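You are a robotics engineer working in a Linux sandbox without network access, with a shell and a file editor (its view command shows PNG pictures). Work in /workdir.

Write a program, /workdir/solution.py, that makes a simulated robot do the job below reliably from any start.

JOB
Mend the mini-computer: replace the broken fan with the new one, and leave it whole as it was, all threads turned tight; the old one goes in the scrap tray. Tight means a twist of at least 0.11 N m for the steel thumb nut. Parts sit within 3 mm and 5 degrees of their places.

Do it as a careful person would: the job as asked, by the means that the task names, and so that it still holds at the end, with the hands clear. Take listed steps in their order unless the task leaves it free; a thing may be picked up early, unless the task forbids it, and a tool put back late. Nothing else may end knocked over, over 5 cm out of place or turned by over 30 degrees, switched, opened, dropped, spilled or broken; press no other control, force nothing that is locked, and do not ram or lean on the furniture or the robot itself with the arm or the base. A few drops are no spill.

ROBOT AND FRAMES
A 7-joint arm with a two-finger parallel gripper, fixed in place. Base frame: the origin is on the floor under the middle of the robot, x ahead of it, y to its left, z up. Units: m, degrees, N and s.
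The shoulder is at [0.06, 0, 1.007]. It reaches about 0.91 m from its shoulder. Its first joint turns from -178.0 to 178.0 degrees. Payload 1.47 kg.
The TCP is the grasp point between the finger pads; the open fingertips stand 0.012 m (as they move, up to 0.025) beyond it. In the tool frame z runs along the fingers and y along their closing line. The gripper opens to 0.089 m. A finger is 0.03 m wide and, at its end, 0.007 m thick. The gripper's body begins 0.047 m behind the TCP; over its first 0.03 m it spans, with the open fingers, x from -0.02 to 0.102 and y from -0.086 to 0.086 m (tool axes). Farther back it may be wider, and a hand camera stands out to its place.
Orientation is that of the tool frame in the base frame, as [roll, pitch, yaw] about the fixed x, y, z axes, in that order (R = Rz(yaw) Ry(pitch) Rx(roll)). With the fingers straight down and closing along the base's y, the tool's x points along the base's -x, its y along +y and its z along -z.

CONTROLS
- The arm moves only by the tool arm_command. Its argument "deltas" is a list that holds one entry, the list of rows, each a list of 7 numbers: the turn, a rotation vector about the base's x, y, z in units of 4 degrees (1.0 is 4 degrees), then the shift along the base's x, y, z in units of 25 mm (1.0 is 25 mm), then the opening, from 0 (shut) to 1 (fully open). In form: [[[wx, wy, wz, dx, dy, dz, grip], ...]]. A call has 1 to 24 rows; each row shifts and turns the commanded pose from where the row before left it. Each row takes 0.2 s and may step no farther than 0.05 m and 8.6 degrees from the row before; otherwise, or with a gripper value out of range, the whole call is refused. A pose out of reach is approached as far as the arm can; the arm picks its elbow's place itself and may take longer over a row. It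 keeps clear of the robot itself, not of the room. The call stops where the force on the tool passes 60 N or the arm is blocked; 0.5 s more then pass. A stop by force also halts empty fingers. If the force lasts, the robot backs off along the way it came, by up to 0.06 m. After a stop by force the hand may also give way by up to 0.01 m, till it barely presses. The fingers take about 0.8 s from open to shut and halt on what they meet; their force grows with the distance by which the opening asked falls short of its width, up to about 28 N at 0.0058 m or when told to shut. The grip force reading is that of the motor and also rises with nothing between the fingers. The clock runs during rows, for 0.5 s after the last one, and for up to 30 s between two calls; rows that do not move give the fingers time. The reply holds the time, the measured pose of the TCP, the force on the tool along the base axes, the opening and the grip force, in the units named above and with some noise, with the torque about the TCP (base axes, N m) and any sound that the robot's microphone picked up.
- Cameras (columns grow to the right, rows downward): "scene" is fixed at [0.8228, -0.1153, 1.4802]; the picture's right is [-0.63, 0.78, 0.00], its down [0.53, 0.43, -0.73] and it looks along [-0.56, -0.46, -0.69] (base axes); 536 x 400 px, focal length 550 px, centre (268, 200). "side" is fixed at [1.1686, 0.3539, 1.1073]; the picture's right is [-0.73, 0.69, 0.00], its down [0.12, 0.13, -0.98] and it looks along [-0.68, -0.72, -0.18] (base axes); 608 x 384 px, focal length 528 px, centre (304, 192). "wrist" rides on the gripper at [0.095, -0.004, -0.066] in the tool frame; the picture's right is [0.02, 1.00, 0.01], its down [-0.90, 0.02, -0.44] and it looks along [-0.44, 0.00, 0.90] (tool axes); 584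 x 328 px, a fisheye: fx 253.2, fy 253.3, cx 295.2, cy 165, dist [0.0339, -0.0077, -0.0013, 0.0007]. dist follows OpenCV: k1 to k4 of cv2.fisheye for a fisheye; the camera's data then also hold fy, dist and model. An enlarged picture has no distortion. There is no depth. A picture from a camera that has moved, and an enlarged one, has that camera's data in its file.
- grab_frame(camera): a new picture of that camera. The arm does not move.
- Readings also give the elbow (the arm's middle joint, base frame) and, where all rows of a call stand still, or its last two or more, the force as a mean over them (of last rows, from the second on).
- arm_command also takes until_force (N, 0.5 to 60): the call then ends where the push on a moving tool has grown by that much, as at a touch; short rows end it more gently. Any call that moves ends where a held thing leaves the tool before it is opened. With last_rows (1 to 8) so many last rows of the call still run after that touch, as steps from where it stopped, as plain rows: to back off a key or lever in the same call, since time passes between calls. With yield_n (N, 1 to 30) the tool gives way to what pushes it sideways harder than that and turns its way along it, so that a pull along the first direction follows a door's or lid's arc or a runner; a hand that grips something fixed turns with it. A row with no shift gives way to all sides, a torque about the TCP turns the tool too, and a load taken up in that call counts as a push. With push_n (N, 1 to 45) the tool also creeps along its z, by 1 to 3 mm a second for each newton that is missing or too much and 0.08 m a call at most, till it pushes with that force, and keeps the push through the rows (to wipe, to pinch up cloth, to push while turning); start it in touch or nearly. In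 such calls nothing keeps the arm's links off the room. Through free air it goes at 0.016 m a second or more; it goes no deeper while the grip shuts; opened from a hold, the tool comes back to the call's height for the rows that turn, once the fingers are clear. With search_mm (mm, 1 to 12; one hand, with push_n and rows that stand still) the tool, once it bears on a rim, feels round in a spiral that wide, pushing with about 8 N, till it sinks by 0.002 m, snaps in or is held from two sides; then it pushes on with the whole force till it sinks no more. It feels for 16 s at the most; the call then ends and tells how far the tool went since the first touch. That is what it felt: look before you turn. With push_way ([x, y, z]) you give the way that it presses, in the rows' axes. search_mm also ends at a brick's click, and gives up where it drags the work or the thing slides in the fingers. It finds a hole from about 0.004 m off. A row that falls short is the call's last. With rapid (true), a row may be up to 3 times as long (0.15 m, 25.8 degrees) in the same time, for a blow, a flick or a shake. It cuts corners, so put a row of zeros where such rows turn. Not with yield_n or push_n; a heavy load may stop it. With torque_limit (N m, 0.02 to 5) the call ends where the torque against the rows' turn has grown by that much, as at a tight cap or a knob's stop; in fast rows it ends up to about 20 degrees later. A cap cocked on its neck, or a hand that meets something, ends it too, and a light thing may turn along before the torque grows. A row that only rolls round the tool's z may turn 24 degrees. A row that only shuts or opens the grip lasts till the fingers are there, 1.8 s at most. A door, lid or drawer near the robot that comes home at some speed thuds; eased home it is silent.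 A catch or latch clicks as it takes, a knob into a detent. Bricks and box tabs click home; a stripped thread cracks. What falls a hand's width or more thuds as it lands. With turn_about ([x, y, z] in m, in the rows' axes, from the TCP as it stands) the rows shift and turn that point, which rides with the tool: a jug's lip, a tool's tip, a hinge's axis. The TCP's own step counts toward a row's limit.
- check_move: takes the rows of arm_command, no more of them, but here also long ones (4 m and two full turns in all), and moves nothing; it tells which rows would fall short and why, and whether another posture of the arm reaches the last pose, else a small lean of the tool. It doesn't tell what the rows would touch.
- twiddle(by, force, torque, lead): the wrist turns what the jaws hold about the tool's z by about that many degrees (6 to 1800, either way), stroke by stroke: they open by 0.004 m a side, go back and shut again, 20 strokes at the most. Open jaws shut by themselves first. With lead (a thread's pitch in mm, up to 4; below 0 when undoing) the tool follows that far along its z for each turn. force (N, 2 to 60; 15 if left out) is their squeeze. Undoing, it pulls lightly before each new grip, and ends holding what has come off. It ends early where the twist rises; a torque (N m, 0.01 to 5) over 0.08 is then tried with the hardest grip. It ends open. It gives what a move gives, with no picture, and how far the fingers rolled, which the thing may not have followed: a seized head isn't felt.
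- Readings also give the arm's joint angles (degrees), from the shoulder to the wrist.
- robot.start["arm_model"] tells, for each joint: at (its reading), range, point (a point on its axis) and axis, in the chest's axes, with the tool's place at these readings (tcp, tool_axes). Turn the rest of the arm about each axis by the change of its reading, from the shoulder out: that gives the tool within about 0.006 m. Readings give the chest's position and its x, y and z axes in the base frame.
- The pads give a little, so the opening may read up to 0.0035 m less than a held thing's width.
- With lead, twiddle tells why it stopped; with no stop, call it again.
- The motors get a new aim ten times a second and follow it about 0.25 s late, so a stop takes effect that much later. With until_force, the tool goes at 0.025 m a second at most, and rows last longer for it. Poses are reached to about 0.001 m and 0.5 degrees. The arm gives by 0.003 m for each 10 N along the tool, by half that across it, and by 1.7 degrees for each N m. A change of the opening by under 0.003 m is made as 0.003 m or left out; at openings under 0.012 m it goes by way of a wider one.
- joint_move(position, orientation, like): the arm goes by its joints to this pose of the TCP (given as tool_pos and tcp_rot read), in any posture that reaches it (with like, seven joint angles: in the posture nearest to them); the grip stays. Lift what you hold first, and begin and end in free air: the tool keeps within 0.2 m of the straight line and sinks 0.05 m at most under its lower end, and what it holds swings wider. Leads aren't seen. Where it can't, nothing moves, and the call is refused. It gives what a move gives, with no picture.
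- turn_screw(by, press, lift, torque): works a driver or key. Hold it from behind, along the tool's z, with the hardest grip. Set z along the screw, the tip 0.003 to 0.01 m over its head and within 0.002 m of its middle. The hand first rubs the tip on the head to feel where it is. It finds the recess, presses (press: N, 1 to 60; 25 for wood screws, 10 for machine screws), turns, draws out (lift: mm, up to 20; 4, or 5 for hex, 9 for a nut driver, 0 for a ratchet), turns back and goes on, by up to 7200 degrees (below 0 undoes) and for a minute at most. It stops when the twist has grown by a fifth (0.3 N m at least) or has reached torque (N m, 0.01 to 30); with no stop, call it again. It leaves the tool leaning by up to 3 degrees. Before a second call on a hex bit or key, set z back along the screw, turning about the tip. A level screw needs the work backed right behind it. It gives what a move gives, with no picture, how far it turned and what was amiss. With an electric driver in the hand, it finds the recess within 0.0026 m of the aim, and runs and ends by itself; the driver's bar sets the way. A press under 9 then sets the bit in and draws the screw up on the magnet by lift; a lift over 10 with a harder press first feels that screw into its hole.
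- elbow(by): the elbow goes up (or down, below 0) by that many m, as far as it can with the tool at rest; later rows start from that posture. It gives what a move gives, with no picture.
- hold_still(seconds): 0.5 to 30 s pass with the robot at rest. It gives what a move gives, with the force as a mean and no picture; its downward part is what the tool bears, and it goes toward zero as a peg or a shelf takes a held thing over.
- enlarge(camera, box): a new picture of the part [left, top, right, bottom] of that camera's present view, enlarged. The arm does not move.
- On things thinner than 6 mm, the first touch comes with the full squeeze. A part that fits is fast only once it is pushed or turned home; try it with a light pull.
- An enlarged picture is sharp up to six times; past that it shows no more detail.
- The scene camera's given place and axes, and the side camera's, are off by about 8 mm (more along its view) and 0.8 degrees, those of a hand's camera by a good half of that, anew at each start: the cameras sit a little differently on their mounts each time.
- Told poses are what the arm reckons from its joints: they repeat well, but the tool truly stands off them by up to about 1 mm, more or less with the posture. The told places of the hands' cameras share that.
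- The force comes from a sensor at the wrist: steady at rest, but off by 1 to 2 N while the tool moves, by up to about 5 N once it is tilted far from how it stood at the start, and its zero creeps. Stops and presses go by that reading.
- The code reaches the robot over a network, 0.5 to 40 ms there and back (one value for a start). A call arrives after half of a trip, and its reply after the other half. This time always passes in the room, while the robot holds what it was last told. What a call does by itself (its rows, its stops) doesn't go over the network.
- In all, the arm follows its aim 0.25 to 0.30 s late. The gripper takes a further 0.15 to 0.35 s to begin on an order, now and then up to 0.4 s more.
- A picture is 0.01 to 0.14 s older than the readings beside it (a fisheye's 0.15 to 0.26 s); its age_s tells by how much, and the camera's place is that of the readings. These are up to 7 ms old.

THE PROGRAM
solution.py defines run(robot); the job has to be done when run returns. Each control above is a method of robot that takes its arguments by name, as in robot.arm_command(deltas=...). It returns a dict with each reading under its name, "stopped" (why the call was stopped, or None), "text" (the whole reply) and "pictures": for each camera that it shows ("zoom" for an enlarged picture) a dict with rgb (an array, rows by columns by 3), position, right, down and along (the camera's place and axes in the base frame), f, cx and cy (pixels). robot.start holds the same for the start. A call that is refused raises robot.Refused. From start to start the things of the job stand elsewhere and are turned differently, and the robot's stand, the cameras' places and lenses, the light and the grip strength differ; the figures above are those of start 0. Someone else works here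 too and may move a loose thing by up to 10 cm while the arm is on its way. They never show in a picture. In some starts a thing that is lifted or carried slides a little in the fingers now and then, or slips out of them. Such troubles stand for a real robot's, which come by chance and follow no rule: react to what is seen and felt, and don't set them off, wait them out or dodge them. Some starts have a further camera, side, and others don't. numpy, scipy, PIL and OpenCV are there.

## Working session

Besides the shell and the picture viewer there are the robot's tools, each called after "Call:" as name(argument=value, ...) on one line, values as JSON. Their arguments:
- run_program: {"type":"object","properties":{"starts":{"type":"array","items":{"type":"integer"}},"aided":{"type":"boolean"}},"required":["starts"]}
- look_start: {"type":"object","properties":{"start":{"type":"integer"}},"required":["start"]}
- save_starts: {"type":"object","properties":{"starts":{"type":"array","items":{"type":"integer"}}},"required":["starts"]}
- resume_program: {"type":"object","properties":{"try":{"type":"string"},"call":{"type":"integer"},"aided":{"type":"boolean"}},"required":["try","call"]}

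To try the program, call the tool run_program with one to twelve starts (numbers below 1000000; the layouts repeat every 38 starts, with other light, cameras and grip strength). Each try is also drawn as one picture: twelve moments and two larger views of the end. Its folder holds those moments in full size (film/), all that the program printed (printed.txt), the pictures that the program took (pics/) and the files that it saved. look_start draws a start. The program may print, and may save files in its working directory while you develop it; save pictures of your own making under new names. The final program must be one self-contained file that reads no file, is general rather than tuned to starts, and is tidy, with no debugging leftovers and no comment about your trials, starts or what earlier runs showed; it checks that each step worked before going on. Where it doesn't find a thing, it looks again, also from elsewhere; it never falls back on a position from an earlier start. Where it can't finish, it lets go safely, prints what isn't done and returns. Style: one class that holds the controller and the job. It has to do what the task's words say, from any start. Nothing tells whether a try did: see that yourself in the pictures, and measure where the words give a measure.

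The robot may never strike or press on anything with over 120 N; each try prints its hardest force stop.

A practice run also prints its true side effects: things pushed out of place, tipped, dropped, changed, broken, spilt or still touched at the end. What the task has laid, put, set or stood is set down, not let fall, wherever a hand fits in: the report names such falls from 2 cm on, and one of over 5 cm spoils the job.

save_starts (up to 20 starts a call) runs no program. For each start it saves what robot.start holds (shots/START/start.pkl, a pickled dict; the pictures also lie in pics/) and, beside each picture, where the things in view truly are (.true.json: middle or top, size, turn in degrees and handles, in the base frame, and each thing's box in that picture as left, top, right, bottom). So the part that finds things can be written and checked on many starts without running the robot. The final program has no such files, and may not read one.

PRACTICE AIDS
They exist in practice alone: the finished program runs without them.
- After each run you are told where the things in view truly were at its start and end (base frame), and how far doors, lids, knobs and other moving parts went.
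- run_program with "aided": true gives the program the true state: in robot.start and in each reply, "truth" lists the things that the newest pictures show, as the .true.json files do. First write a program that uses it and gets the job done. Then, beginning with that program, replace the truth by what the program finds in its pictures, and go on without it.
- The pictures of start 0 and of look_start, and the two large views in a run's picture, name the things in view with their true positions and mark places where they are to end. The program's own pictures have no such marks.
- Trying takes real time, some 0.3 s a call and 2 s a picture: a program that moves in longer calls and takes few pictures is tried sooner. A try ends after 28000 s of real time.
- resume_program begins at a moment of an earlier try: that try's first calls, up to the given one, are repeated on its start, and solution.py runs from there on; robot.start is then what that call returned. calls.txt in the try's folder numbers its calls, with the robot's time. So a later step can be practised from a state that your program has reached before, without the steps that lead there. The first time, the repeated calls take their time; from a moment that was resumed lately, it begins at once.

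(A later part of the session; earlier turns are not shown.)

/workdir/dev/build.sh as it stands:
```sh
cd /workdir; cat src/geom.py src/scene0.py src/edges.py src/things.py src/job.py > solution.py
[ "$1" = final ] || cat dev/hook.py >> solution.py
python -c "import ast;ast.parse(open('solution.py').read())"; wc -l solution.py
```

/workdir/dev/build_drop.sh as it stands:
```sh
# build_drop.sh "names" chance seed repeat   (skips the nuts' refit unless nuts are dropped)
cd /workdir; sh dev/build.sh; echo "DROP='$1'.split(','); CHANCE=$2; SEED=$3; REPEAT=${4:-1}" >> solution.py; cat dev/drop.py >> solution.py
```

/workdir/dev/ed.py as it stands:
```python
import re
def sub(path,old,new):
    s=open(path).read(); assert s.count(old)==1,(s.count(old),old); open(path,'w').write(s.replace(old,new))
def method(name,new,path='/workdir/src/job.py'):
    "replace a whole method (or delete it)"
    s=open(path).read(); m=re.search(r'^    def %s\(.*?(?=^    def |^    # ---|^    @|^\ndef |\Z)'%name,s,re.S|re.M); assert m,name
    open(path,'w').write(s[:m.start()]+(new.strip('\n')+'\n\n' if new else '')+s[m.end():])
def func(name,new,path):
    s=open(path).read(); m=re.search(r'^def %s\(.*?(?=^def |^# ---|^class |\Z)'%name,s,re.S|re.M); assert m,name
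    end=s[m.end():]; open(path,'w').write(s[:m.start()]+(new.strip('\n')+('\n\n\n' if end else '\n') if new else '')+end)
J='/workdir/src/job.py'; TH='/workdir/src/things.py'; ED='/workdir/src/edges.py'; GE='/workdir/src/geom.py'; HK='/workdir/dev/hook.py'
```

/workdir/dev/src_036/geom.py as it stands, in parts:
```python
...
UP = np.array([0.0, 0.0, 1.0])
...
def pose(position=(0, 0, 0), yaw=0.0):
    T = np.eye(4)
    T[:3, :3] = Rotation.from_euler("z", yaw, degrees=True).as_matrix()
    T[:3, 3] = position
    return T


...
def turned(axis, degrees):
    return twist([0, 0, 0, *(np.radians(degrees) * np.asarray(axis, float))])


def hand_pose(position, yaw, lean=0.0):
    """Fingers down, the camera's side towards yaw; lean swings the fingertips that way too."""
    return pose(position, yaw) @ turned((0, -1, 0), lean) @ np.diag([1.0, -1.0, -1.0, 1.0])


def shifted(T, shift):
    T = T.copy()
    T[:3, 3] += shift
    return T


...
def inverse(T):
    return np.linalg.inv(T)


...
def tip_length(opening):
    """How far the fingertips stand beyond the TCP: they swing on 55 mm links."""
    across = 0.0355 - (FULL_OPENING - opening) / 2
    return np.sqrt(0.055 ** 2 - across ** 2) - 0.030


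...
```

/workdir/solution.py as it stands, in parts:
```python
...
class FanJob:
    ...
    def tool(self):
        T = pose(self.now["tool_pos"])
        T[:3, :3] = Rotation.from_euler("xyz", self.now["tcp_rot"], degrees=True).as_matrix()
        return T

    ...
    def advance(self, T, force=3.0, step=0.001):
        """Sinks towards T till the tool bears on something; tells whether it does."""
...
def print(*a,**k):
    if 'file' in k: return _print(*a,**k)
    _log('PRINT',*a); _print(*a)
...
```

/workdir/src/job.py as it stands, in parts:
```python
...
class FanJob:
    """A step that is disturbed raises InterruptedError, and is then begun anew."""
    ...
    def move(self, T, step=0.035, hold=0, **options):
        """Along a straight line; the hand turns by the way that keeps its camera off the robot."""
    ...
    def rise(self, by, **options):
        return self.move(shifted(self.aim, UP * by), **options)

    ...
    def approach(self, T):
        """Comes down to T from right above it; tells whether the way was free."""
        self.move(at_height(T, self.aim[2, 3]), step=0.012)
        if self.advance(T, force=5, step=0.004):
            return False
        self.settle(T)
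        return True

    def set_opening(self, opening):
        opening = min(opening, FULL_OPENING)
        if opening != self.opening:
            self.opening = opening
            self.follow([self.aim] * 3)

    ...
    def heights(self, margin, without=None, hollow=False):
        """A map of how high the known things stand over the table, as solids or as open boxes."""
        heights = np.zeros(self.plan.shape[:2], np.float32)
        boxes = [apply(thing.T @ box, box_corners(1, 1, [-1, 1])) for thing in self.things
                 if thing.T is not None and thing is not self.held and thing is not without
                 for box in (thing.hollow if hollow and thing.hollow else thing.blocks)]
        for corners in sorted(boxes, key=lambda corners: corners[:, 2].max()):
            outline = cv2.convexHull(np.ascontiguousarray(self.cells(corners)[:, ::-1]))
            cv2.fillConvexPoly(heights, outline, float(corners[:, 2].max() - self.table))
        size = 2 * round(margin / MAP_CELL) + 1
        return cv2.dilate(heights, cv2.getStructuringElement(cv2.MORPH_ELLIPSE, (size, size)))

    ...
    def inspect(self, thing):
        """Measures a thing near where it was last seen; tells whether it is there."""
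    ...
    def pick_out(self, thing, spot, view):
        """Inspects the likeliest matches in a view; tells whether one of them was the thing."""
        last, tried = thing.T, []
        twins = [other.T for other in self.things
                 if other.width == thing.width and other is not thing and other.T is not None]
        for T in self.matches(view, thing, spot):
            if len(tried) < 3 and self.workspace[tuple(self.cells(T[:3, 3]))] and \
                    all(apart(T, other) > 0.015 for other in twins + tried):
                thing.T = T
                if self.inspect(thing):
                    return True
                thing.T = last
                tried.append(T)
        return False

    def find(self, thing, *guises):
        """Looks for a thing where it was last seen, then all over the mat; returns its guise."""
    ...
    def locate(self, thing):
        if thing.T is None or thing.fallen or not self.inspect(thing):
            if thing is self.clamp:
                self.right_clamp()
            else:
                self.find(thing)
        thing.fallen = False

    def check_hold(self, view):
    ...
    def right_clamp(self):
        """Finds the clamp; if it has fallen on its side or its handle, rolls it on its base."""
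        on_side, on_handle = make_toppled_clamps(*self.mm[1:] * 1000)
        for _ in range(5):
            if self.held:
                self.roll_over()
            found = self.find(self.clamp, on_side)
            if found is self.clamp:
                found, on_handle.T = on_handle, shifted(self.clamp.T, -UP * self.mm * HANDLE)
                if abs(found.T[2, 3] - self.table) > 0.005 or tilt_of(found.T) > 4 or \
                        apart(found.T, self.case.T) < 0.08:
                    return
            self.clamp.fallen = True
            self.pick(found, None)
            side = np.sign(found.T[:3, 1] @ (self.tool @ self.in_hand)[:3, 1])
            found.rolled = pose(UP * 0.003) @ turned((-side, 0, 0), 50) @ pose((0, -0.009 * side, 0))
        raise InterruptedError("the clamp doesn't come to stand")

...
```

```bash
cd /workdir && cat > /tmp/e.py <<'EOF'
exec(open('/workdir/dev/ed.py').read())
sub(J,"last, tried = thing.T, []","last, tried = (thing.T, thing.fallen), []")
sub(J,'''                thing.T = T
                if self.inspect(thing):
                    return True
                thing.T = last
''','''                thing.T, thing.fallen = T, False
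                if self.inspect(thing):
                    return True
                thing.T, thing.fallen = last
''')
sub(J,'''                self.find(thing)
        thing.fallen = False
''','''                self.find(thing)
''')
sub(J,'''                 if thing.T is not None and thing is not self.held and thing is not without
''','''                 if not (thing.T is None or thing.fallen or thing is self.held or thing is without)
''')
sub(J,'''            found = self.find(self.clamp, on_side)
''','''            on_side.T, on_side.fallen = self.clamp.T, self.clamp.fallen
            found = self.find(self.clamp, on_side)
''')
sub(J,'''            self.clamp.fallen = True
''','''            self.clamp.T, self.clamp.fallen = found.T, True
''')
EOF
python /tmp/e.py && sh dev/build_drop.sh clamp 1 1 1 && python dev/lint.py
```

```text
1833 solution.py
no such attr set()
long lines [208, 1128, 1227, 1258, 1272, 1312, 1597]
```

View /workdir/v/a.png

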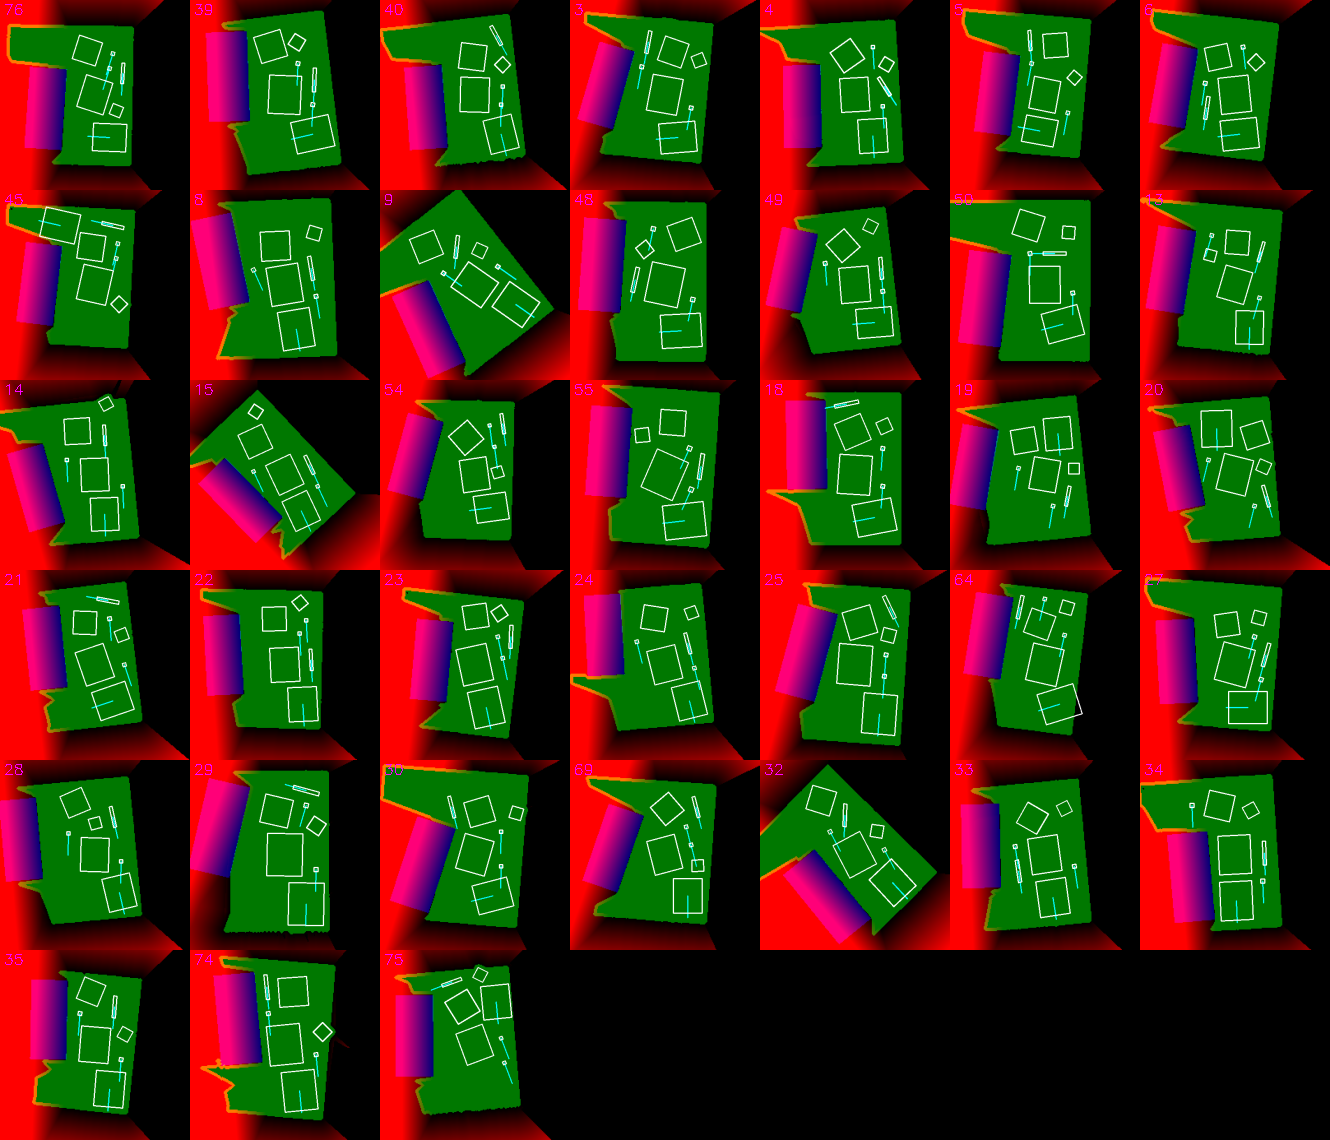

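Call:
run_program(starts=[45,76], aided=true)

```text
start 45: the program ran to its end; ended at 1165 s after 689 calls; force stops 0; side effects: mc clamp on the floor; picture: runs/037_start45/film.png
truly, at the start (base frame, m): new fan middle [0.545, -0.432, 0.68], turned -45.0 degrees; vented cover middle [0.451, -0.55, 0.737], turned 167.0 degrees; steel thumb nut middle [0.533, -0.511, 0.738], turned 167.0 degrees; steel thumb nut middle [0.368, -0.59, 0.738], turned 167.0 degrees; scrap top [0.267, -0.567, 0.676], turned 172.0 degrees; mini computer middle [0.451, -0.55, 0.703], turned 167.0 degrees; scrap tray middle [0.267, -0.567, 0.684], turned 172.0 degrees
truly, at the end (base frame, m): new fan middle [0.545, -0.432, 0.68], turned -45.0 degrees; vented cover middle [0.163, -0.718, 0.684], turned 77.0 degrees; blue fan clamp middle [0.299, -0.108, 0.0], turned -143.0 degrees; steel thumb nut middle [0.385, -0.404, 0.681], turned 96.0 degrees; steel thumb nut middle [0.251, -0.438, 0.681], turned 106.0 degrees; broken fan middle [0.47, -0.553, 0.701], turned 167.0 degrees; scrap top [0.267, -0.567, 0.676], turned 172.0 degrees; scrap tray middle [0.267, -0.567, 0.684], turned 172.0 degrees; mini computer middle [0.449, -0.548, 0.703], turned 167.0 degrees; black plug middle [-0.015, -0.386, 0.678], turned -93.0 degrees
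Disturbed: DROP clamp
Disturbed: the clamp is not to be seen
Disturbed: the clamp is not to be seen
Disturbed: the clamp is not to be seen
Disturbed: the clamp is not to be seen
Disturbed: the clamp is not to be seen
Disturbed: the clamp is not to be seen
Not done: taking out the clamp, and all that comes after it.
t 1164.8 calls 689

start 76: the program ran to its end; ended at 752 s after 514 calls; force stops 0; side effects: none; picture: runs/037_start76/film.png
truly, at the start (base frame, m): new fan middle [0.436, -0.435, 0.732], turned 69.0 degrees; vented cover middle [0.358, -0.54, 0.79], turned 162.0 degrees; steel thumb nut middle [0.438, -0.51, 0.791], turned -126.0 degrees; steel thumb nut middle [0.279, -0.57, 0.79], turned 162.0 degrees; scrap top [0.145, -0.576, 0.728], turned 162.0 degrees; mini computer middle [0.358, -0.54, 0.755], turned 162.0 degrees; scrap tray middle [0.145, -0.576, 0.736], turned 162.0 degrees; white plug middle [-0.016, -0.491, 0.73], turned -38.0 degrees; black plug middle [-0.076, -0.388, 0.731], turned -91.0 degrees; leaflet middle [0.425, -0.78, 0.849], turned 176.0 degrees
truly, at the end (base frame, m): new fan middle [0.436, -0.435, 0.732], turned 69.0 degrees; vented cover middle [0.567, -0.468, 0.736], turned 87.0 degrees; blue fan clamp middle [0.337, -0.574, 0.741], turned 167.0 degrees; steel thumb nut middle [0.231, -0.468, 0.734], turned -127.0 degrees; steel thumb nut middle [0.159, -0.451, 0.734], turned -114.0 degrees; broken fan middle [0.377, -0.546, 0.753], turned 162.0 degrees; scrap top [0.145, -0.576, 0.728], turned 162.0 degrees; mini computer middle [0.358, -0.54, 0.755], turned 162.0 degrees; leaflet middle [0.425, -0.78, 0.849], turned 176.0 degrees; scrap tray middle [0.145, -0.576, 0.736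], turned 162.0 degrees; white plug middle [-0.016, -0.491, 0.73], turned -38.0 degrees
Disturbed: DROP clamp
Disturbed: something is in the way to the clamp
Disturbed: something is in the way to the clamp
Disturbed: something is in the way to the clamp
Disturbed: something is in the way to the clamp
Disturbed: something is in the way to the clamp
Disturbed: something is in the way to the clamp
Not done: taking out the clamp, and all that comes after it.
t 751.6 calls 514
```

```bash
cd /workdir && cat dev/dl.sh; sh dev/dl.sh 037 45 clamp 8; grep -B12 DROP runs/037_start45/log.txt | head -20 | cut -c1-200; echo; sh dev/dl.sh 037 76 clamp 200 | grep -v "search\|q0.[0-5]" | head -40
```

```text
# dl.sh run start name nlines [occurrence]: log after a drop
awk -v n="${PAT:-DROP} $3" -v k=${5:-1} 'index($0,n) && !/PRINT|!!!/{c++} c>=k' /workdir/runs/$1_start$2/log.txt | grep -v -E "search |= wind|holds_fast|locate |release|recover|PRINT" | awk '{ if ($2=="fit") { key=$0; sub(/^[^[]*/,"",key); sub(/\].*/,"",key); q=$0; sub(/.* q/,"",q); q=q+0; if (key==last) { if (q>bq) {best=$0; bq=q} } else { if (best!="") print best; best=$0; bq=q; last=key } } else { if (best!="") print best; best=""; last=""; print } }' | sed -E 's/ +/ /g; s/\[ /[/g; s/ \]/]/g; s/\) d \[[^]]*\]/)/; s/ corr .*//; s/ t0\.0//g; s/-> None //; s/ dyaw/ dy/; s/ ff28//; s/InterruptedError//; s/ Tq\[[^]]*\]//; s/ err \[[^]]*\]//' | cut -c1-165 | head -$4
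 630.2 DROP clamp 12 17 (217.5 -477.9 767.5 y-86.9 t0.5)
 630.2 !!! put_aside ('DROP clamp')
 635.3 put_aside clamp 
 635.3 right_clamp 
 635.3 find clamp toppled clamp 
 640.7 fit toppled clamp [420] q0.97 n102 (276.0 -466.9 662.6 y140.0 t14.4) TRUE d[-5. -0.1 7.4] dy 0.0 tilt 99
 653.8 fit toppled clamp [423] q0.39 n41 (275.1 -468.2 662.2 y141.3 t14.4) TRUE d[-4.1 1.2 7.8] dy -1.3 tilt 99
 656.2 fit toppled clamp [423, 426] q0.92 n188 (271.0 -467.2 671.9 y140.4 t0.7) TRUE d[0. 0.2 -1.9] dy -0.4 tilt 99
 607.4   = parking_place clamp None -> (162.3 -462.4 672.4 y-102.8 t0.0) corr [-1.86  4.26 16.34  0.28  0.35  0.  ]
 607.4   pick clamp (162.3 -462.4 672.4 y-102.8 t0.0) 
 607.4    seize clamp (471.0 -554.8 738.1 y-12.8 t0.0) 
 614.9     = settle (471.0 -554.8 752.3 y-12.8 t0.0) -> None err [ 0.12  0.12  0.69 -0.04 -0.2   0.14] F[0.7  0.05 0.01]
 618.2     = settle (471.0 -554.8 738.1 y-12.8 t0.0) -> None err [-0.18  0.32  0.08 -0.04 -0.2   0.14] F[ 0.55 -0.08  0.02]
 619.2     fit clamp [408] q0.86 n124 (471.5 -554.8 708.4 y-12.8 t0.0) d [0.48 0.09 0.   0.   0.   0.02] TRUE d[-0.5 -0.2 -0.4] dyaw -0.2 tilt 0
 619.2     fit clamp [408] q0.86 n124 (471.5 -554.8 708.4 y-12.8 t0.0) d [0.48 0.09 0.   0.   0.   0.02] TRUE d[-0.5 -0.2 -0.4] dyaw -0.2 tilt 0
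 619.2     fit clamp [408] q0.84 n122 (471.6 -554.8 708.4 y-12.8 t0.0) d [ 0.1   0.    0.    0.    0.   -0.01] TRUE d[-0.6 -0.2 -0.4] dyaw -0.2 tilt 0
 621.1     = close_on clamp -> None tool (470.8 -554.6 738.2 y-12.8 t0.2) F[ 0.74 -0.44  0.04] Tq[0.04, 0.08, -0.04] w11.6 ff28
 621.1     = take_up clamp -> None in_hand [  0.7    0.   -29.85   0.     0.2    0.  ]
 621.1      ## 410 arm_command pop None [0.4709, -0.5552, 0.7545] [0.6, 0.0, -0.2] 0.0116
 624.1     = lift -> None tool (470.9 -555.2 754.5 y-12.7 t0.2) F[ 0.75  0.05 -0.18] Tq[-0.01, 0.08, -0.01] w11.6 ff28
 630.2   DROP clamp 12 17 (217.5 -477.9 767.5 y-86.9 t0.5)
 630.2   !!! put_aside InterruptedError('DROP clamp')
 630.2  PRINT Disturbed: DROP clamp

 537.9 DROP clamp 2 16 (311.6 -580.5 828.2 y-18.0 t0.1)
 537.9 !!! put_aside ('DROP clamp')
 543.0 put_aside clamp 
 543.0 right_clamp 
 543.0 find clamp toppled clamp 
 548.9 fit toppled clamp [375] q0.85 n89 (336.5 -581.4 739.9 y-12.7 t86.0) TRUE d[0.5 7.4 -5.9] dy -0.3 tilt 180
 581.5 fit clamp [375] q0.96 n142 (337.9 -572.7 751.1 y-13.6 t21.9) TRUE d[-0.9 -1.3 -17.1] dy 0.6 tilt 180
 597.9 fit clamp [404] q0.92 n151 (340.6 -574.4 749.5 y-13.6 t3.4) TRUE d[-3.6 0.4 -15.5] dy 0.6 tilt 180
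 601.4 fit clamp [404, 408] q0.88 n272 (338.5 -573.8 746.0 y-13.6 t0.6) TRUE d[-1.5 -0.2 -12.] dy 0.6 tilt 180
 601.4 = parking_place clamp None -> (111.2 -683.9 725.5 y-18.0)
 601.4 pick clamp (111.2 -683.9 725.5 y-18.0) 
 601.4 seize clamp (345.1 -575.3 777.9 y166.3 t15.5) 
 615.1 = settle (345.2 -575.2 792.1 y166.3 t15.5) F[1.16 1.97 -0.48]
 617.6 !!! seize ('something is in the way to the clamp')
 622.7 put_aside clamp 
 634.0 fit clamp [427] q0.99 n163 (338.4 -574.0 746.0 y-13.5 t0.6) TRUE d[-1.4 -0. -12.] dy 0.5 tilt 180
 636.5 fit clamp [427, 430] q0.88 n273 (338.4 -574.0 746.2 y-13.6 t0.5) TRUE d[-1.4 -0. -12.2] dy 0.6 tilt 180
 636.5 = parking_place clamp None -> (111.2 -683.9 725.5 y-18.0)
 636.5 pick clamp (111.2 -683.9 725.5 y-18.0) 
 636.5 seize clamp (338.6 -574.0 775.9 y-13.6 t0.5) 
 647.0 = settle (338.8 -574.0 790.0 y-13.6 t0.5) F[-0.22 3.21 1.28]
 649.5 !!! seize ('something is in the way to the clamp')
 654.6 put_aside clamp 
 659.2 fit clamp [447] q0.99 n162 (338.5 -574.0 746.1 y-13.6 t0.5) TRUE d[-1.5 -0. -12.1] dy 0.6 tilt 180
 661.6 fit clamp [447, 450] q0.88 n272 (338.4 -574.0 746.1 y-13.6 t0.5) TRUE d[-1.4 -0. -12.1] dy 0.6 tilt 180
 661.6 = parking_place clamp None -> (111.2 -683.9 725.5 y-18.0)
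 661.6 pick clamp (111.2 -683.9 725.5 y-18.0) 
 661.6 seize clamp (330.0 -571.9 778.5 y-13.6 t20.5) 
 675.2 = settle (330.1 -572.0 792.6 y-13.6 t20.5) F[-5.56 2.1 12.42]
 676.2 !!! seize ('something is in the way to the clamp')
 681.3 put_aside clamp 
 686.1 fit clamp [467] q0.99 n162 (338.3 -573.7 746.1 y-13.6 t0.5) TRUE d[-1.3 -0.3 -12.1] dy 0.6 tilt 180
 688.6 fit clamp [467, 470] q0.88 n272 (338.4 -573.7 746.2 y-13.6 t0.5) TRUE d[-1.4 -0.3 -12.2] dy 0.6 tilt 180
 688.6 = parking_place clamp None -> (111.2 -683.9 725.5 y-18.0)
 688.6 pick clamp (111.2 -683.9 725.5 y-18.0) 
 688.6 seize clamp (338.7 -573.8 775.9 y-13.6 t0.5) 
 697.2 !!! seize ('something is in the way to the clamp')
 702.3 put_aside clamp 
 711.2 fit clamp [484] q0.86 n141 (337.9 -573.9 746.2 y-13.4 t0.5) TRUE d[-0.9 -0.1 -12.2] dy 0.4 tilt 180
 713.7 fit clamp [484, 487] q0.83 n258 (337.6 -573.8 746.4 y-13.3 t0.9) TRUE d[-0.6 -0.2 -12.4] dy 0.3 tilt 180
```

View /workdir/runs/037_start76/film.png

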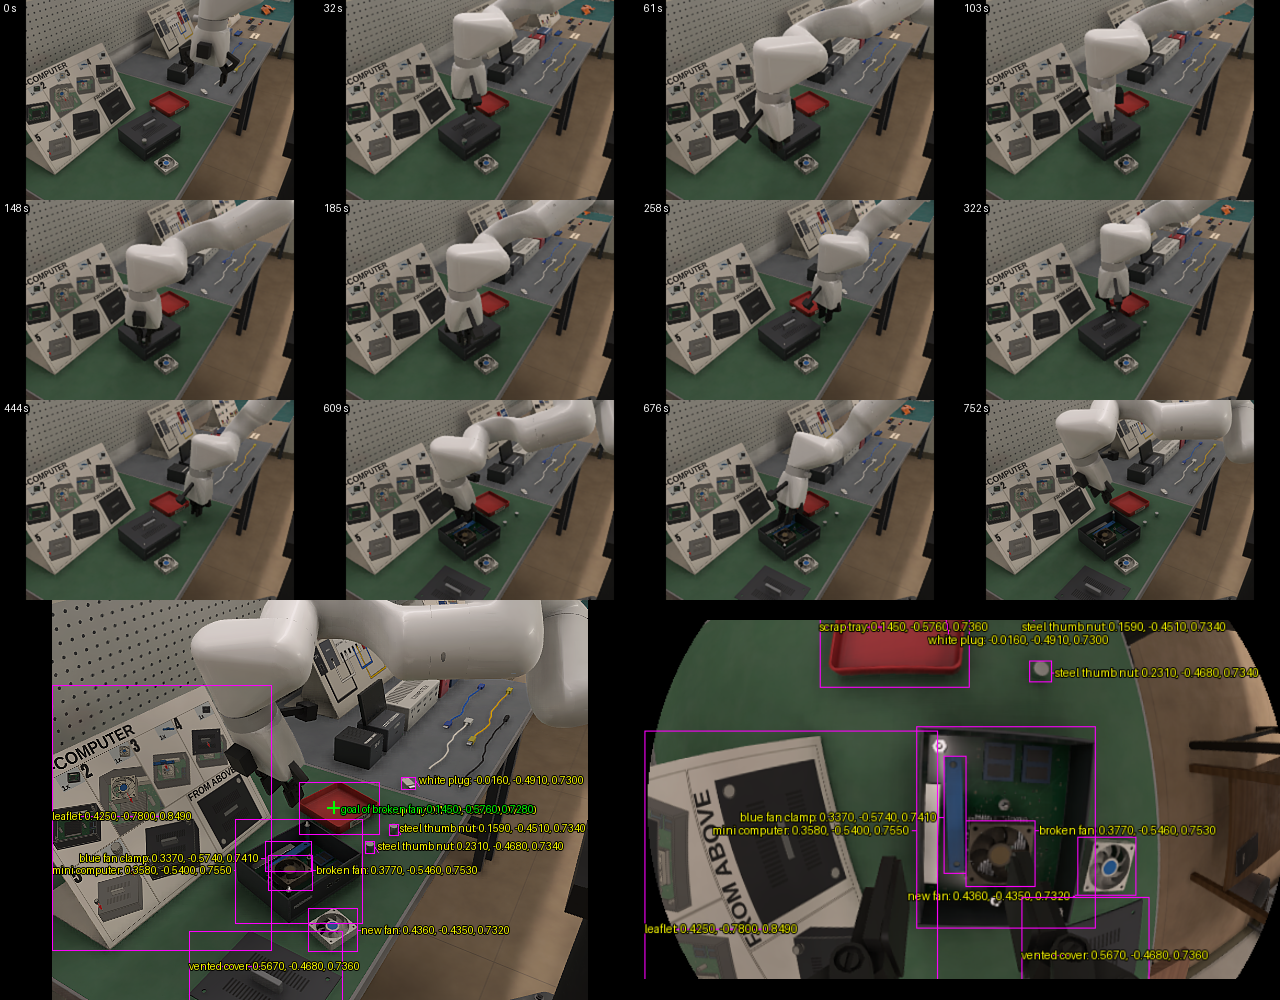

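```bash
cd /workdir && sh dev/dl.sh 037 45 clamp 28 | tail -20; grep -n "" runs/037_start45/calls.txt | sed -n 436,456p | cut -c1-200
```

```text
 656.2 pick toppled clamp None 
 656.2 seize toppled clamp (271.0 -467.2 706.2 y-39.6) 
 663.7 = settle (271.0 -467.2 717.0 y-39.6) F[0.43 0. -0.32]
 666.6 = settle (271.0 -467.2 706.2 y-39.6) F[0.55 -0.09 -0.29]
 667.7 fit toppled clamp [436] q0.98 n103 (271.1 -467.6 672.4 y140.5) TRUE d[-0.1 0.6 -2.4] dy -0.5 tilt 99
 669.5 = close_on toppled clamp tool (271.4 -467.3 706.4 y-39.6 t0.1) F[0.5 -0.11 -0.28] w15.6
 669.5 = take_up toppled clamp in_hand [-0.02 0. -33.96 0. -0.1 0.]
 672.5 = lift tool (271.2 -467.5 722.1 y-39.6 t0.1) F[0.48 -0.06 -0.55] w15.6
 672.5 roll_over 
 672.5 = parking_place clamp -> (162.3 -454.4 672.4 y-117.8)
 685.8 = settle (144.4 -445.0 704.2 y-117.7 t50.0) F[0.49 -0.33 -0.21]
 690.9 find clamp toppled clamp 
 698.0 fit toppled clamp [455] q0.55 n57 (231.7 -375.7 730.2 y-3.5 t2.3) TRUE d[-50.7 -7.3 142.8] dy -76.5 tilt 88
 710.3 fit toppled clamp [458] q0.39 n40 (252.7 -368.6 730.2 y-2.4 t2.3) TRUE d[-17.7 30.6 63.8] dy -0.6 tilt 83
 712.7 fit toppled clamp [458, 461] q0.29 n58 (252.7 -368.9 730.0 y-3.2 t5.3) 
 712.7 fit clamp [455] q0.58 n86 (286.7 -426.5 664.5 y-70.4 t24.5) 
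 712.7 ## 462 arm_command thud None [0.2886, -0.4264, 0.7439] [0.5, 0.0, 0.0] 0.0884
 728.4 fit clamp [464] q0.10 n11 (254.8 -465.4 664.8 y-73.7 t24.5) 
 731.9 fit clamp [464, 468] q0.08 n18 (255.7 -466.2 667.7 y-70.2 t27.3) 
 735.6 fit clamp [472] q0.09 n13 (251.6 -378.3 718.4 y-91.1 t43.8) 
436:436 667.7 s enlarge
437:437 669.5 s arm_command
438:438 672.5 s arm_command
439:439 673.5 s arm_command
440:440 677.4 s arm_command
441:441 678.6 s arm_command
442:442 680.4 s arm_command
443:443 681.1 s arm_command
444:444 682.3 s arm_command
445:445 683.5 s arm_command
446:446 684.6 s arm_command
447:447 685.8 s arm_command
448:448 687.4 s arm_command
449:449 689.9 s arm_command
450:450 690.9 s arm_command
451:451 692.9 s arm_command
452:452 693.6 s arm_command
453:453 697.0 s arm_command
454:454 698.0 s hold_still
455:455 698.0 s enlarge
456:456 709.3 s arm_command
```

```bash
cd /workdir && cat dev/pv.py; python dev/pv.py 3 420 037:45:436 037:45:455 037:45:458; sed -n '/roll_over/,+8p' runs/037_start45/log.txt | head -12 | cut -c1-220; ls runs/037_start45/film
```

```text
# pv.py cols width run:start:view[:crop] ...   draws the best fits of that view
exec(open('/workdir/dev/data.py').read())
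ims=[]
for a in sys.argv[3:]:
    run,s,n,*c=a.split(':'); D=run_data(run,s); v=D['view'](int(n)); im=np.ascontiguousarray(v.rgb[:,:,::-1])
    fs=[f for f in D['fits'] if f['views'][0][0]==int(n)]
    for name in (dict.fromkeys(f['name'] for f in fs) if c else []):
        f=max((f for f in fs if f['name']==name),key=lambda f:f['q'])
        th=make_tray(1) if name=='scrap tray' else model(name,f['mm']); im=draw(D['view'](*f['views'][0]),th,f['T'],im=im)
    ims.append(im)
sheet(ims,int(sys.argv[1]),int(sys.argv[2]),labels=sys.argv[3:])
 672.5     roll_over 
 672.5      = parking_place clamp -> (162.3 -454.4 672.4 y-117.8 t0.0) corr [-1.86  4.26 16.34  0.28  0.35  0.  ]
 685.8      = settle (144.4 -445.0 704.2 y-117.7 t50.0) -> None err [ 0.03 -0.02 -0.86 -0.15  0.08  0.04] F[ 0.49 -0.33 -0.21]
 690.9     find clamp toppled clamp 
 698.0      search toppled clamp 455 ['0.48 (270.3 -403.4 672.4 y-68.1 t0.0)', '0.38 (293.3 -463.4 672.4 y112.5 t0.0)', '0.37 (276.3 -333.4 672.4 y81.1 t0.0)'] from (162.3 -454.4 672.4 y-117.8 t0.0) 0.6s
 698.0      search toppled clamp 455 ['0.35 (232.3 -375.4 692.4 y109.4 t0.0)'] from (162.3 -454.4 692.4 y-117.8 t0.0) 0.1s
 698.0      search toppled clamp 455 ['0.45 (243.3 -375.4 712.4 y109.4 t0.0)'] from (162.3 -454.4 712.4 y-117.8 t0.0) 0.1s
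 698.0      search toppled clamp 455 ['0.51 (229.3 -375.4 732.4 y-2.0 t0.0)'] from (162.3 -454.4 732.4 y-117.8 t0.0) 0.1s
 698.0      search toppled clamp 455 ['0.35 (238.3 -375.4 678.9 y108.7 t12.0)'] from (162.3 -454.4 678.9 y-117.8 t12.0) 0.1s
00_0s.png
01_32s.png
02_90s.png
03_128s.png
04_181s.png
05_281s.png
06_388s.png
07_594s.png
08_698s.png
09_827s.png
10_1017s.png
11_1165s.png
```

View /workdir/v/a.png

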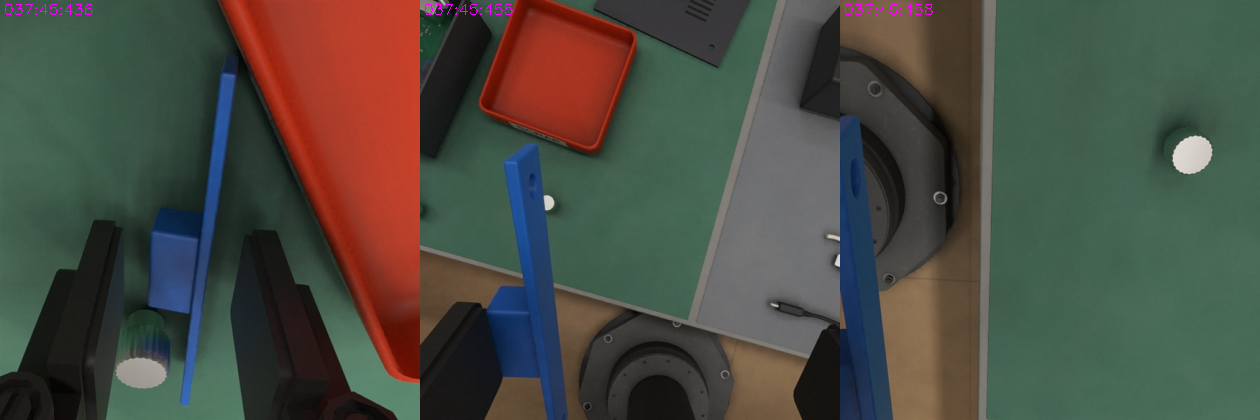

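```bash
cd /workdir && cat src/geom.py src/scene0.py src/edges.py src/things.py src/job.py > solution.py && cat >> solution.py <<'EOF'

def run(robot):
    j=FanJob.__new__(FanJob); j.robot=robot; j.now=robot.start; j.aim=j.tool; j.opening=0.0; j.snapped=False
    ims=[]
    def shot(label):
        j.now=robot.hold_still(seconds=0.5)
        r=robot.enlarge(camera='wrist',box=[215,170,375,328]); im=cv2.resize(np.ascontiguousarray(r['pictures']['zoom']['rgb'][:,:,::-1]),(330,330))
        cv2.putText(im,label,(3,16),0,0.6,(255,0,255),2); ims.append(im)
        print(label,j.now['grip_width'],[(t['centre'],t.get('tilt'),t['foot_top_z']) for t in r['truth'] if 'clamp' in t['name']])
    shot('held'); j.set_opening(j.now['grip_width']+0.007); shot('open7')
    for k in range(3):
        j.move(j.aim@pose((0,0,-0.005)),step=0.003); shot('back%d'%k)
    j.set_opening(0.04); shot('open40')
    cv2.imwrite('rel.png',np.vstack([np.hstack(ims[:3]),np.hstack(ims[3:])]))
EOF
```

```text
(no output)
```

Call:
resume_program(try="037_start45", call=447, aided=true)

```text
start 45: the program crashed; ended at 689 s after 5 calls; force stops 0; side effects: mc clamp is still touched; picture: runs/038_start45/film.png
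truly, at the start (base frame, m): new fan middle [0.545, -0.432, 0.68], turned -45.0 degrees; vented cover middle [0.451, -0.55, 0.737], turned 167.0 degrees; steel thumb nut middle [0.533, -0.511, 0.738], turned 167.0 degrees; steel thumb nut middle [0.368, -0.59, 0.738], turned 167.0 degrees; scrap top [0.267, -0.567, 0.676], turned 172.0 degrees; mini computer middle [0.451, -0.55, 0.703], turned 167.0 degrees; scrap tray middle [0.267, -0.567, 0.684], turned 172.0 degrees
truly, at the end (base frame, m): new fan middle [0.545, -0.432, 0.68], turned -45.0 degrees; vented cover middle [0.163, -0.718, 0.684], turned 77.0 degrees; blue fan clamp middle [0.167, -0.456, 0.688], turned 62.0 degrees; steel thumb nut middle [0.385, -0.404, 0.681], turned 96.0 degrees; steel thumb nut middle [0.251, -0.438, 0.681], turned 106.0 degrees; scrap top [0.267, -0.567, 0.676], turned 172.0 degrees; black plug middle [-0.015, -0.386, 0.678], turned -93.0 degrees; scrap tray middle [0.267, -0.567, 0.684], turned 172.0 degrees; white plug middle [-0.073, -0.444, 0.677], turned -98.0 degrees; mini computer middle [0.449, -0.548, 0.703], turned 167.0 degrees
held 0.0156 [([0.163, -0.454, 0.685], 49, [0.674, 0.696])]
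open7 0.0224 [([0.167, -0.456, 0.688], 40, [0.677, 0.699])]
Traceback (most recent call last):
  File "solution.py", line 1754, in run
    j.move(j.aim@pose((0,0,-0.005)),step=0.003); shot('back%d'%k)
    ~~~~~~^^^^^^^^^^^^^^^^^^^^^^^^^^^^^^^^^^^^^
  File "solution.py", line 771, in move
    yaws = [self.bearing(end[:3, 3]) + self.roll(end) for end in ends]
            ~~~~~~~~~~~~^^^^^^^^^^^^
  File "solution.py", line 728, in bearing
    return np.degrees(np.arctan2(point[1] - self.shoulder[1], point[0] - self.shoulder[0]))
                                            ^^^^^^^^^^^^^
AttributeError: 'FanJob' object has no attribute 'shoulder'
```

```bash
cd /workdir && cat src/geom.py src/scene0.py src/edges.py src/things.py src/job.py > solution.py && cat >> solution.py <<'EOF'

def run(robot):
    j=FanJob.__new__(FanJob); j.robot=robot; j.now=robot.start; j.aim=j.tool; j.opening=j.now['grip_width']; j.snapped=False; j.shoulder=np.array([0.06,0,1.007])
    def shot(label):
        j.now=robot.hold_still(seconds=0.5)
        r=robot.grab_frame(camera='wrist')
        c=[t for t in r['truth'] if 'clamp' in t['name']]
        print(label,j.now['grip_width'],[(t['centre'],t['yaw'],t.get('tilt'),t['foot_top_z']) for t in c]); return c[0] if c else None
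    table=0.6724
    F=pose((0.2711,-0.4676,table),140.5)@pose((-0.032,0.006,0))
    T=hand_pose(F[:3,3]+UP*(0.009+tip_length(0.003)),-39.5)
    j.rise(0.04); j.set_opening(0.017); j.move(shifted(T,UP*0.04)); j.approach(T); j.set_opening(0.0); shot('closed')
    j.rise(0.06,step=0.004); shot('lifted')
    in_hand=inverse(T)@F@pose(yaw=180); side=-1
    rolled=pose(UP * 0.003) @ turned((-side, 0, 0), 55)
    G=pose((0.17,-0.45,table),-117.8)@rolled@inverse(in_hand)
    j.move(shifted(G,UP*0.06),step=0.02); print(j.approach(G)); shot('held')
    j.set_opening(0.014); shot('open')
    for k in range(3):
        j.move(j.aim@pose((0,0,-0.006)),step=0.003); shot('back%d'%k)
    j.rise(0.05); shot('up')
EOF
```

```text
(no output)
```

Call:
resume_program(try="037_start45", call=435, aided=true)

```text
start 45: the program ran to its end; ended at 707 s after 35 calls; force stops 0; side effects: none; picture: runs/039_start45/film.png
truly, at the start (base frame, m): new fan middle [0.545, -0.432, 0.68], turned -45.0 degrees; vented cover middle [0.451, -0.55, 0.737], turned 167.0 degrees; steel thumb nut middle [0.533, -0.511, 0.738], turned 167.0 degrees; steel thumb nut middle [0.368, -0.59, 0.738], turned 167.0 degrees; scrap top [0.267, -0.567, 0.676], turned 172.0 degrees; mini computer middle [0.451, -0.55, 0.703], turned 167.0 degrees; scrap tray middle [0.267, -0.567, 0.684], turned 172.0 degrees
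truly, at the end (base frame, m): new fan middle [0.545, -0.432, 0.68], turned -45.0 degrees; vented cover middle [0.163, -0.718, 0.684], turned 77.0 degrees; blue fan clamp middle [0.271, -0.467, 0.679], turned 140.0 degrees; steel thumb nut middle [0.385, -0.404, 0.681], turned 96.0 degrees; steel thumb nut middle [0.251, -0.438, 0.681], turned 106.0 degrees; broken fan middle [0.47, -0.553, 0.701], turned 167.0 degrees; scrap top [0.267, -0.567, 0.676], turned 172.0 degrees; black plug middle [-0.015, -0.386, 0.678], turned -93.0 degrees; scrap tray middle [0.267, -0.567, 0.684], turned 172.0 degrees; white plug middle [-0.073, -0.444, 0.677], turned -98.0 degrees; mini computer middle [0.449, -0.548, 0.703], turned 167.0 degrees
closed 0.0 [([0.271, -0.467, 0.679], 140.0, 99, [0.67, 0.688])]
lifted 0.0 [([0.271, -0.467, 0.679], 140.0, 99, [0.67, 0.688])]
True
held 0.0 [([0.271, -0.467, 0.679], 140.0, 99, [0.67, 0.688])]
open 0.0132 [([0.271, -0.467, 0.679], 140.0, 99, [0.67, 0.688])]
back0 0.0136 [([0.271, -0.467, 0.679], 140.0, 99, [0.67, 0.688])]
back1 0.014 [([0.271, -0.467, 0.679], 140.0, 99, [0.67, 0.688])]
back2 0.014 [([0.271, -0.467, 0.679], 140.0, 99, [0.67, 0.688])]
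up 0.014 [([0.271, -0.467, 0.679], 140.0, 99, [0.67, 0.688])]
```

```bash
cd /workdir && python - <<'EOF'
s=open('solution.py').read()
s=s.replace("j.move(shifted(T,UP*0.04)); j.approach(T); j.set_opening(0.0); shot('closed')","j.move(shifted(T,UP*0.04),hold=2); print(j.approach(T), j.tool[:3,3],T[:3,3],j.force); shot('down'); j.set_opening(0.0); shot('closed')")
open('solution.py','w').write(s)
EOF
head -12 runs/039_start45/calls.txt; tail -36 runs/039_start45/calls.txt | head -12
```

```text
1 0.0 s grab_frame
2 3.4 s joint_move
3 4.4 s hold_still
4 5.4 s hold_still
5 5.5 s enlarge
6 8.0 s arm_command
7 9.0 s hold_still
8 9.0 s enlarge
9 11.2 s arm_command
10 12.3 s hold_still
11 12.3 s enlarge
12 14.1 s arm_command
435 667.7 s hold_still
436 668.6 s arm_command
437 670.4 s arm_command
438 671.2 s arm_command
439 671.9 s arm_command
440 674.3 s arm_command
441 675.2 s arm_command
442 676.8 s arm_command
443 677.8 s hold_still
444 677.8 s grab_frame
445 681.6 s arm_command
446 682.6 s hold_still
```

Call:
resume_program(try="037_start45", call=435, aided=true)

```text
start 45: the program ran to its end; ended at 706 s after 35 calls; force stops 0; side effects: none; picture: runs/040_start45/film.png
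truly, at the start (base frame, m): new fan middle [0.545, -0.432, 0.68], turned -45.0 degrees; vented cover middle [0.451, -0.55, 0.737], turned 167.0 degrees; steel thumb nut middle [0.533, -0.511, 0.738], turned 167.0 degrees; steel thumb nut middle [0.368, -0.59, 0.738], turned 167.0 degrees; scrap top [0.267, -0.567, 0.676], turned 172.0 degrees; mini computer middle [0.451, -0.55, 0.703], turned 167.0 degrees; scrap tray middle [0.267, -0.567, 0.684], turned 172.0 degrees
truly, at the end (base frame, m): new fan middle [0.545, -0.432, 0.68], turned -45.0 degrees; vented cover middle [0.163, -0.718, 0.684], turned 77.0 degrees; blue fan clamp middle [0.271, -0.467, 0.679], turned 140.0 degrees; steel thumb nut middle [0.385, -0.404, 0.681], turned 96.0 degrees; steel thumb nut middle [0.251, -0.438, 0.681], turned 106.0 degrees; broken fan middle [0.47, -0.553, 0.701], turned 167.0 degrees; scrap top [0.267, -0.567, 0.676], turned 172.0 degrees; black plug middle [-0.015, -0.386, 0.678], turned -93.0 degrees; scrap tray middle [0.267, -0.567, 0.684], turned 172.0 degrees; white plug middle [-0.073, -0.444, 0.677], turned -98.0 degrees; mini computer middle [0.449, -0.548, 0.703], turned 167.0 degrees
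False [ 0.2922 -0.4925  0.7219] [ 0.29197552 -0.49258425  0.70588624] [0.8 0.5 0.6]
down 0.0168 [([0.271, -0.467, 0.679], 140.0, 99, [0.67, 0.688])]
closed 0.0 [([0.271, -0.467, 0.679], 140.0, 99, [0.67, 0.688])]
lifted 0.0 [([0.271, -0.467, 0.679], 140.0, 99, [0.67, 0.688])]
True
held 0.0 [([0.271, -0.467, 0.679], 140.0, 99, [0.67, 0.688])]
open 0.0136 [([0.271, -0.467, 0.679], 140.0, 99, [0.67, 0.688])]
back0 0.0136 [([0.271, -0.467, 0.679], 140.0, 99, [0.67, 0.688])]
back1 0.014 [([0.271, -0.467, 0.679], 140.0, 99, [0.67, 0.688])]
back2 0.014 [([0.271, -0.467, 0.679], 140.0, 99, [0.67, 0.688])]
up 0.014 [([0.271, -0.467, 0.679], 140.0, 99, [0.67, 0.688])]
```

```bash
cd /workdir && python - <<'EOF'
s=open('solution.py').read()
s=s[:s.rindex("    table=0.6724")]+'''    table=0.6724
    j.set_opening(0.0); shot('mid grip'); j.rise(0.05,step=0.005)
    G=hand_pose((0.17,-0.45,j.aim[2,3]),-117.8); j.move(G,step=0.02); j.approach(shifted(G,-0.05*UP)); j.set_opening(0.03); shot('let go'); j.rise(0.04,step=0.005); c=shot('up')
    if c['centre'][2]>0.69: return
    F=pose((*c['centre'][:2],table),c['yaw'])@pose((-0.032,0.006,0))
    T=hand_pose(F[:3,3]+UP*(0.009+tip_length(0.003)),c['yaw']-180)
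    j.set_opening(0.017); j.move(shifted(T,UP*0.04),hold=2); print(j.approach(T)); j.set_opening(0.0); shot('closed')
    j.rise(0.06,step=0.004); shot('lifted')
    in_hand=inverse(T)@F@pose(yaw=180); side=-1
    rolled=pose(UP * 0.003) @ turned((-side, 0, 0), 55)
    G=pose((0.17,-0.45,table),-117.8)@rolled@inverse(in_hand)
    j.move(shifted(G,UP*0.06),step=0.02); print(j.approach(G)); shot('held')
    j.set_opening(0.014); shot('open')
    for k in range(3):
        j.move(j.aim@pose((0,0,-0.006)),step=0.003); shot('back%d'%k)
    j.rise(0.05); shot('up')
'''
open('solution.py','w').write(s)
EOF
```

```text
(no output)
```

Call:
resume_program(try="037_start45", call=435, aided=true)

```text
start 45: the program ran to its end; ended at 687 s after 14 calls; force stops 0; side effects: mc clamp is still touched; picture: runs/041_start45/film.png
truly, at the start (base frame, m): new fan middle [0.545, -0.432, 0.68], turned -45.0 degrees; vented cover middle [0.451, -0.55, 0.737], turned 167.0 degrees; steel thumb nut middle [0.533, -0.511, 0.738], turned 167.0 degrees; steel thumb nut middle [0.368, -0.59, 0.738], turned 167.0 degrees; scrap top [0.267, -0.567, 0.676], turned 172.0 degrees; mini computer middle [0.451, -0.55, 0.703], turned 167.0 degrees; scrap tray middle [0.267, -0.567, 0.684], turned 172.0 degrees
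truly, at the end (base frame, m): new fan middle [0.545, -0.432, 0.68], turned -45.0 degrees; vented cover middle [0.163, -0.718, 0.684], turned 77.0 degrees; blue fan clamp middle [0.178, -0.453, 0.717], turned 62.0 degrees; steel thumb nut middle [0.385, -0.404, 0.681], turned 96.0 degrees; steel thumb nut middle [0.251, -0.438, 0.681], turned 106.0 degrees; broken fan middle [0.47, -0.553, 0.701], turned 167.0 degrees; scrap top [0.267, -0.567, 0.676], turned 172.0 degrees; scrap tray middle [0.267, -0.567, 0.684], turned 172.0 degrees; black plug middle [-0.015, -0.386, 0.678], turned -93.0 degrees; white plug middle [-0.073, -0.444, 0.677], turned -98.0 degrees; mini computer middle [0.449, -0.548, 0.703], turned 167.0 degrees
mid grip 0.0156 [([0.271, -0.468, 0.679], 140.0, 99, [0.67, 0.688])]
let go 0.0304 [([0.177, -0.453, 0.68], 62.0, 96, [0.671, 0.688])]
up 0.0304 [([0.178, -0.453, 0.717], 62.0, 85, [0.709, 0.726])]
```

```bash
cd /workdir && python - <<'EOF'
s=open('solution.py').read()
a=s.index("    j.set_opening(0.0); shot('mid grip')"); b=s.index("    if c['centre'][2]>0.69")
s=s[:a]+'''    j.set_opening(0.06); j.move(shifted(j.aim,np.array([0.636,0.772,0])*0.045),step=0.002); j.move(shifted(j.aim,np.array([0.636,0.772,0])*-0.01),step=0.002); j.rise(0.04); c=shot('up')
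'''+s[b:]
open('solution.py','w').write(s)
EOF
```

```text
(no output)
```

Call:
resume_program(try="037_start45", call=435, aided=true)

```text
start 45: the program ran to its end; ended at 718 s after 40 calls; force stops 0; side effects: none; picture: runs/042_start45/film.png
truly, at the start (base frame, m): new fan middle [0.545, -0.432, 0.68], turned -45.0 degrees; vented cover middle [0.451, -0.55, 0.737], turned 167.0 degrees; steel thumb nut middle [0.533, -0.511, 0.738], turned 167.0 degrees; steel thumb nut middle [0.368, -0.59, 0.738], turned 167.0 degrees; scrap top [0.267, -0.567, 0.676], turned 172.0 degrees; mini computer middle [0.451, -0.55, 0.703], turned 167.0 degrees; scrap tray middle [0.267, -0.567, 0.684], turned 172.0 degrees
truly, at the end (base frame, m): new fan middle [0.545, -0.432, 0.68], turned -45.0 degrees; vented cover middle [0.163, -0.718, 0.684], turned 77.0 degrees; blue fan clamp middle [0.193, -0.428, 0.679], turned 57.0 degrees; steel thumb nut middle [0.385, -0.404, 0.681], turned 96.0 degrees; steel thumb nut middle [0.26, -0.428, 0.681], turned 103.0 degrees; broken fan middle [0.47, -0.553, 0.701], turned 167.0 degrees; scrap top [0.266, -0.571, 0.676], turned 174.0 degrees; black plug middle [-0.015, -0.386, 0.678], turned -93.0 degrees; scrap tray middle [0.266, -0.571, 0.684], turned 174.0 degrees; white plug middle [-0.073, -0.444, 0.677], turned -98.0 degrees; mini computer middle [0.449, -0.548, 0.703], turned 167.0 degrees
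up 0.06 [([0.282, -0.453, 0.679], 145.0, 99, [0.67, 0.688])]
True
closed 0.0028 [([0.282, -0.453, 0.681], 145.0, 87, [0.672, 0.689])]
lifted 0.0028 [([0.282, -0.453, 0.738], 145.0, 90, [0.727, 0.75])]
True
held 0.0028 [([0.184, -0.422, 0.685], 59.0, 35, [0.672, 0.697])]
open 0.0136 [([0.193, -0.428, 0.679], 57.0, 99, [0.67, 0.688])]
back0 0.0136 [([0.193, -0.428, 0.679], 57.0, 99, [0.67, 0.688])]
back1 0.014 [([0.193, -0.428, 0.679], 57.0, 99, [0.67, 0.688])]
back2 0.014 [([0.193, -0.428, 0.679], 57.0, 99, [0.67, 0.688])]
up 0.014 [([0.193, -0.428, 0.679], 57.0, 99, [0.67, 0.688])]
```

```bash
cd /workdir && python - <<'EOF'
s=open('solution.py').read()
s=s.replace("print(j.approach(G)); shot('held')","print(j.approach(G)); print(j.advance(shifted(G,-0.008*UP),force=2),(j.tool-G)[2,3]); shot('held')").replace("UP*(0.009+tip_length(0.003))","UP*(0.0105+tip_length(0.003))").replace("turned((-side, 0, 0), 55)","turned((-side, 0, 0), 60)")
open('solution.py','w').write(s)
EOF
```

```text
(no output)
```

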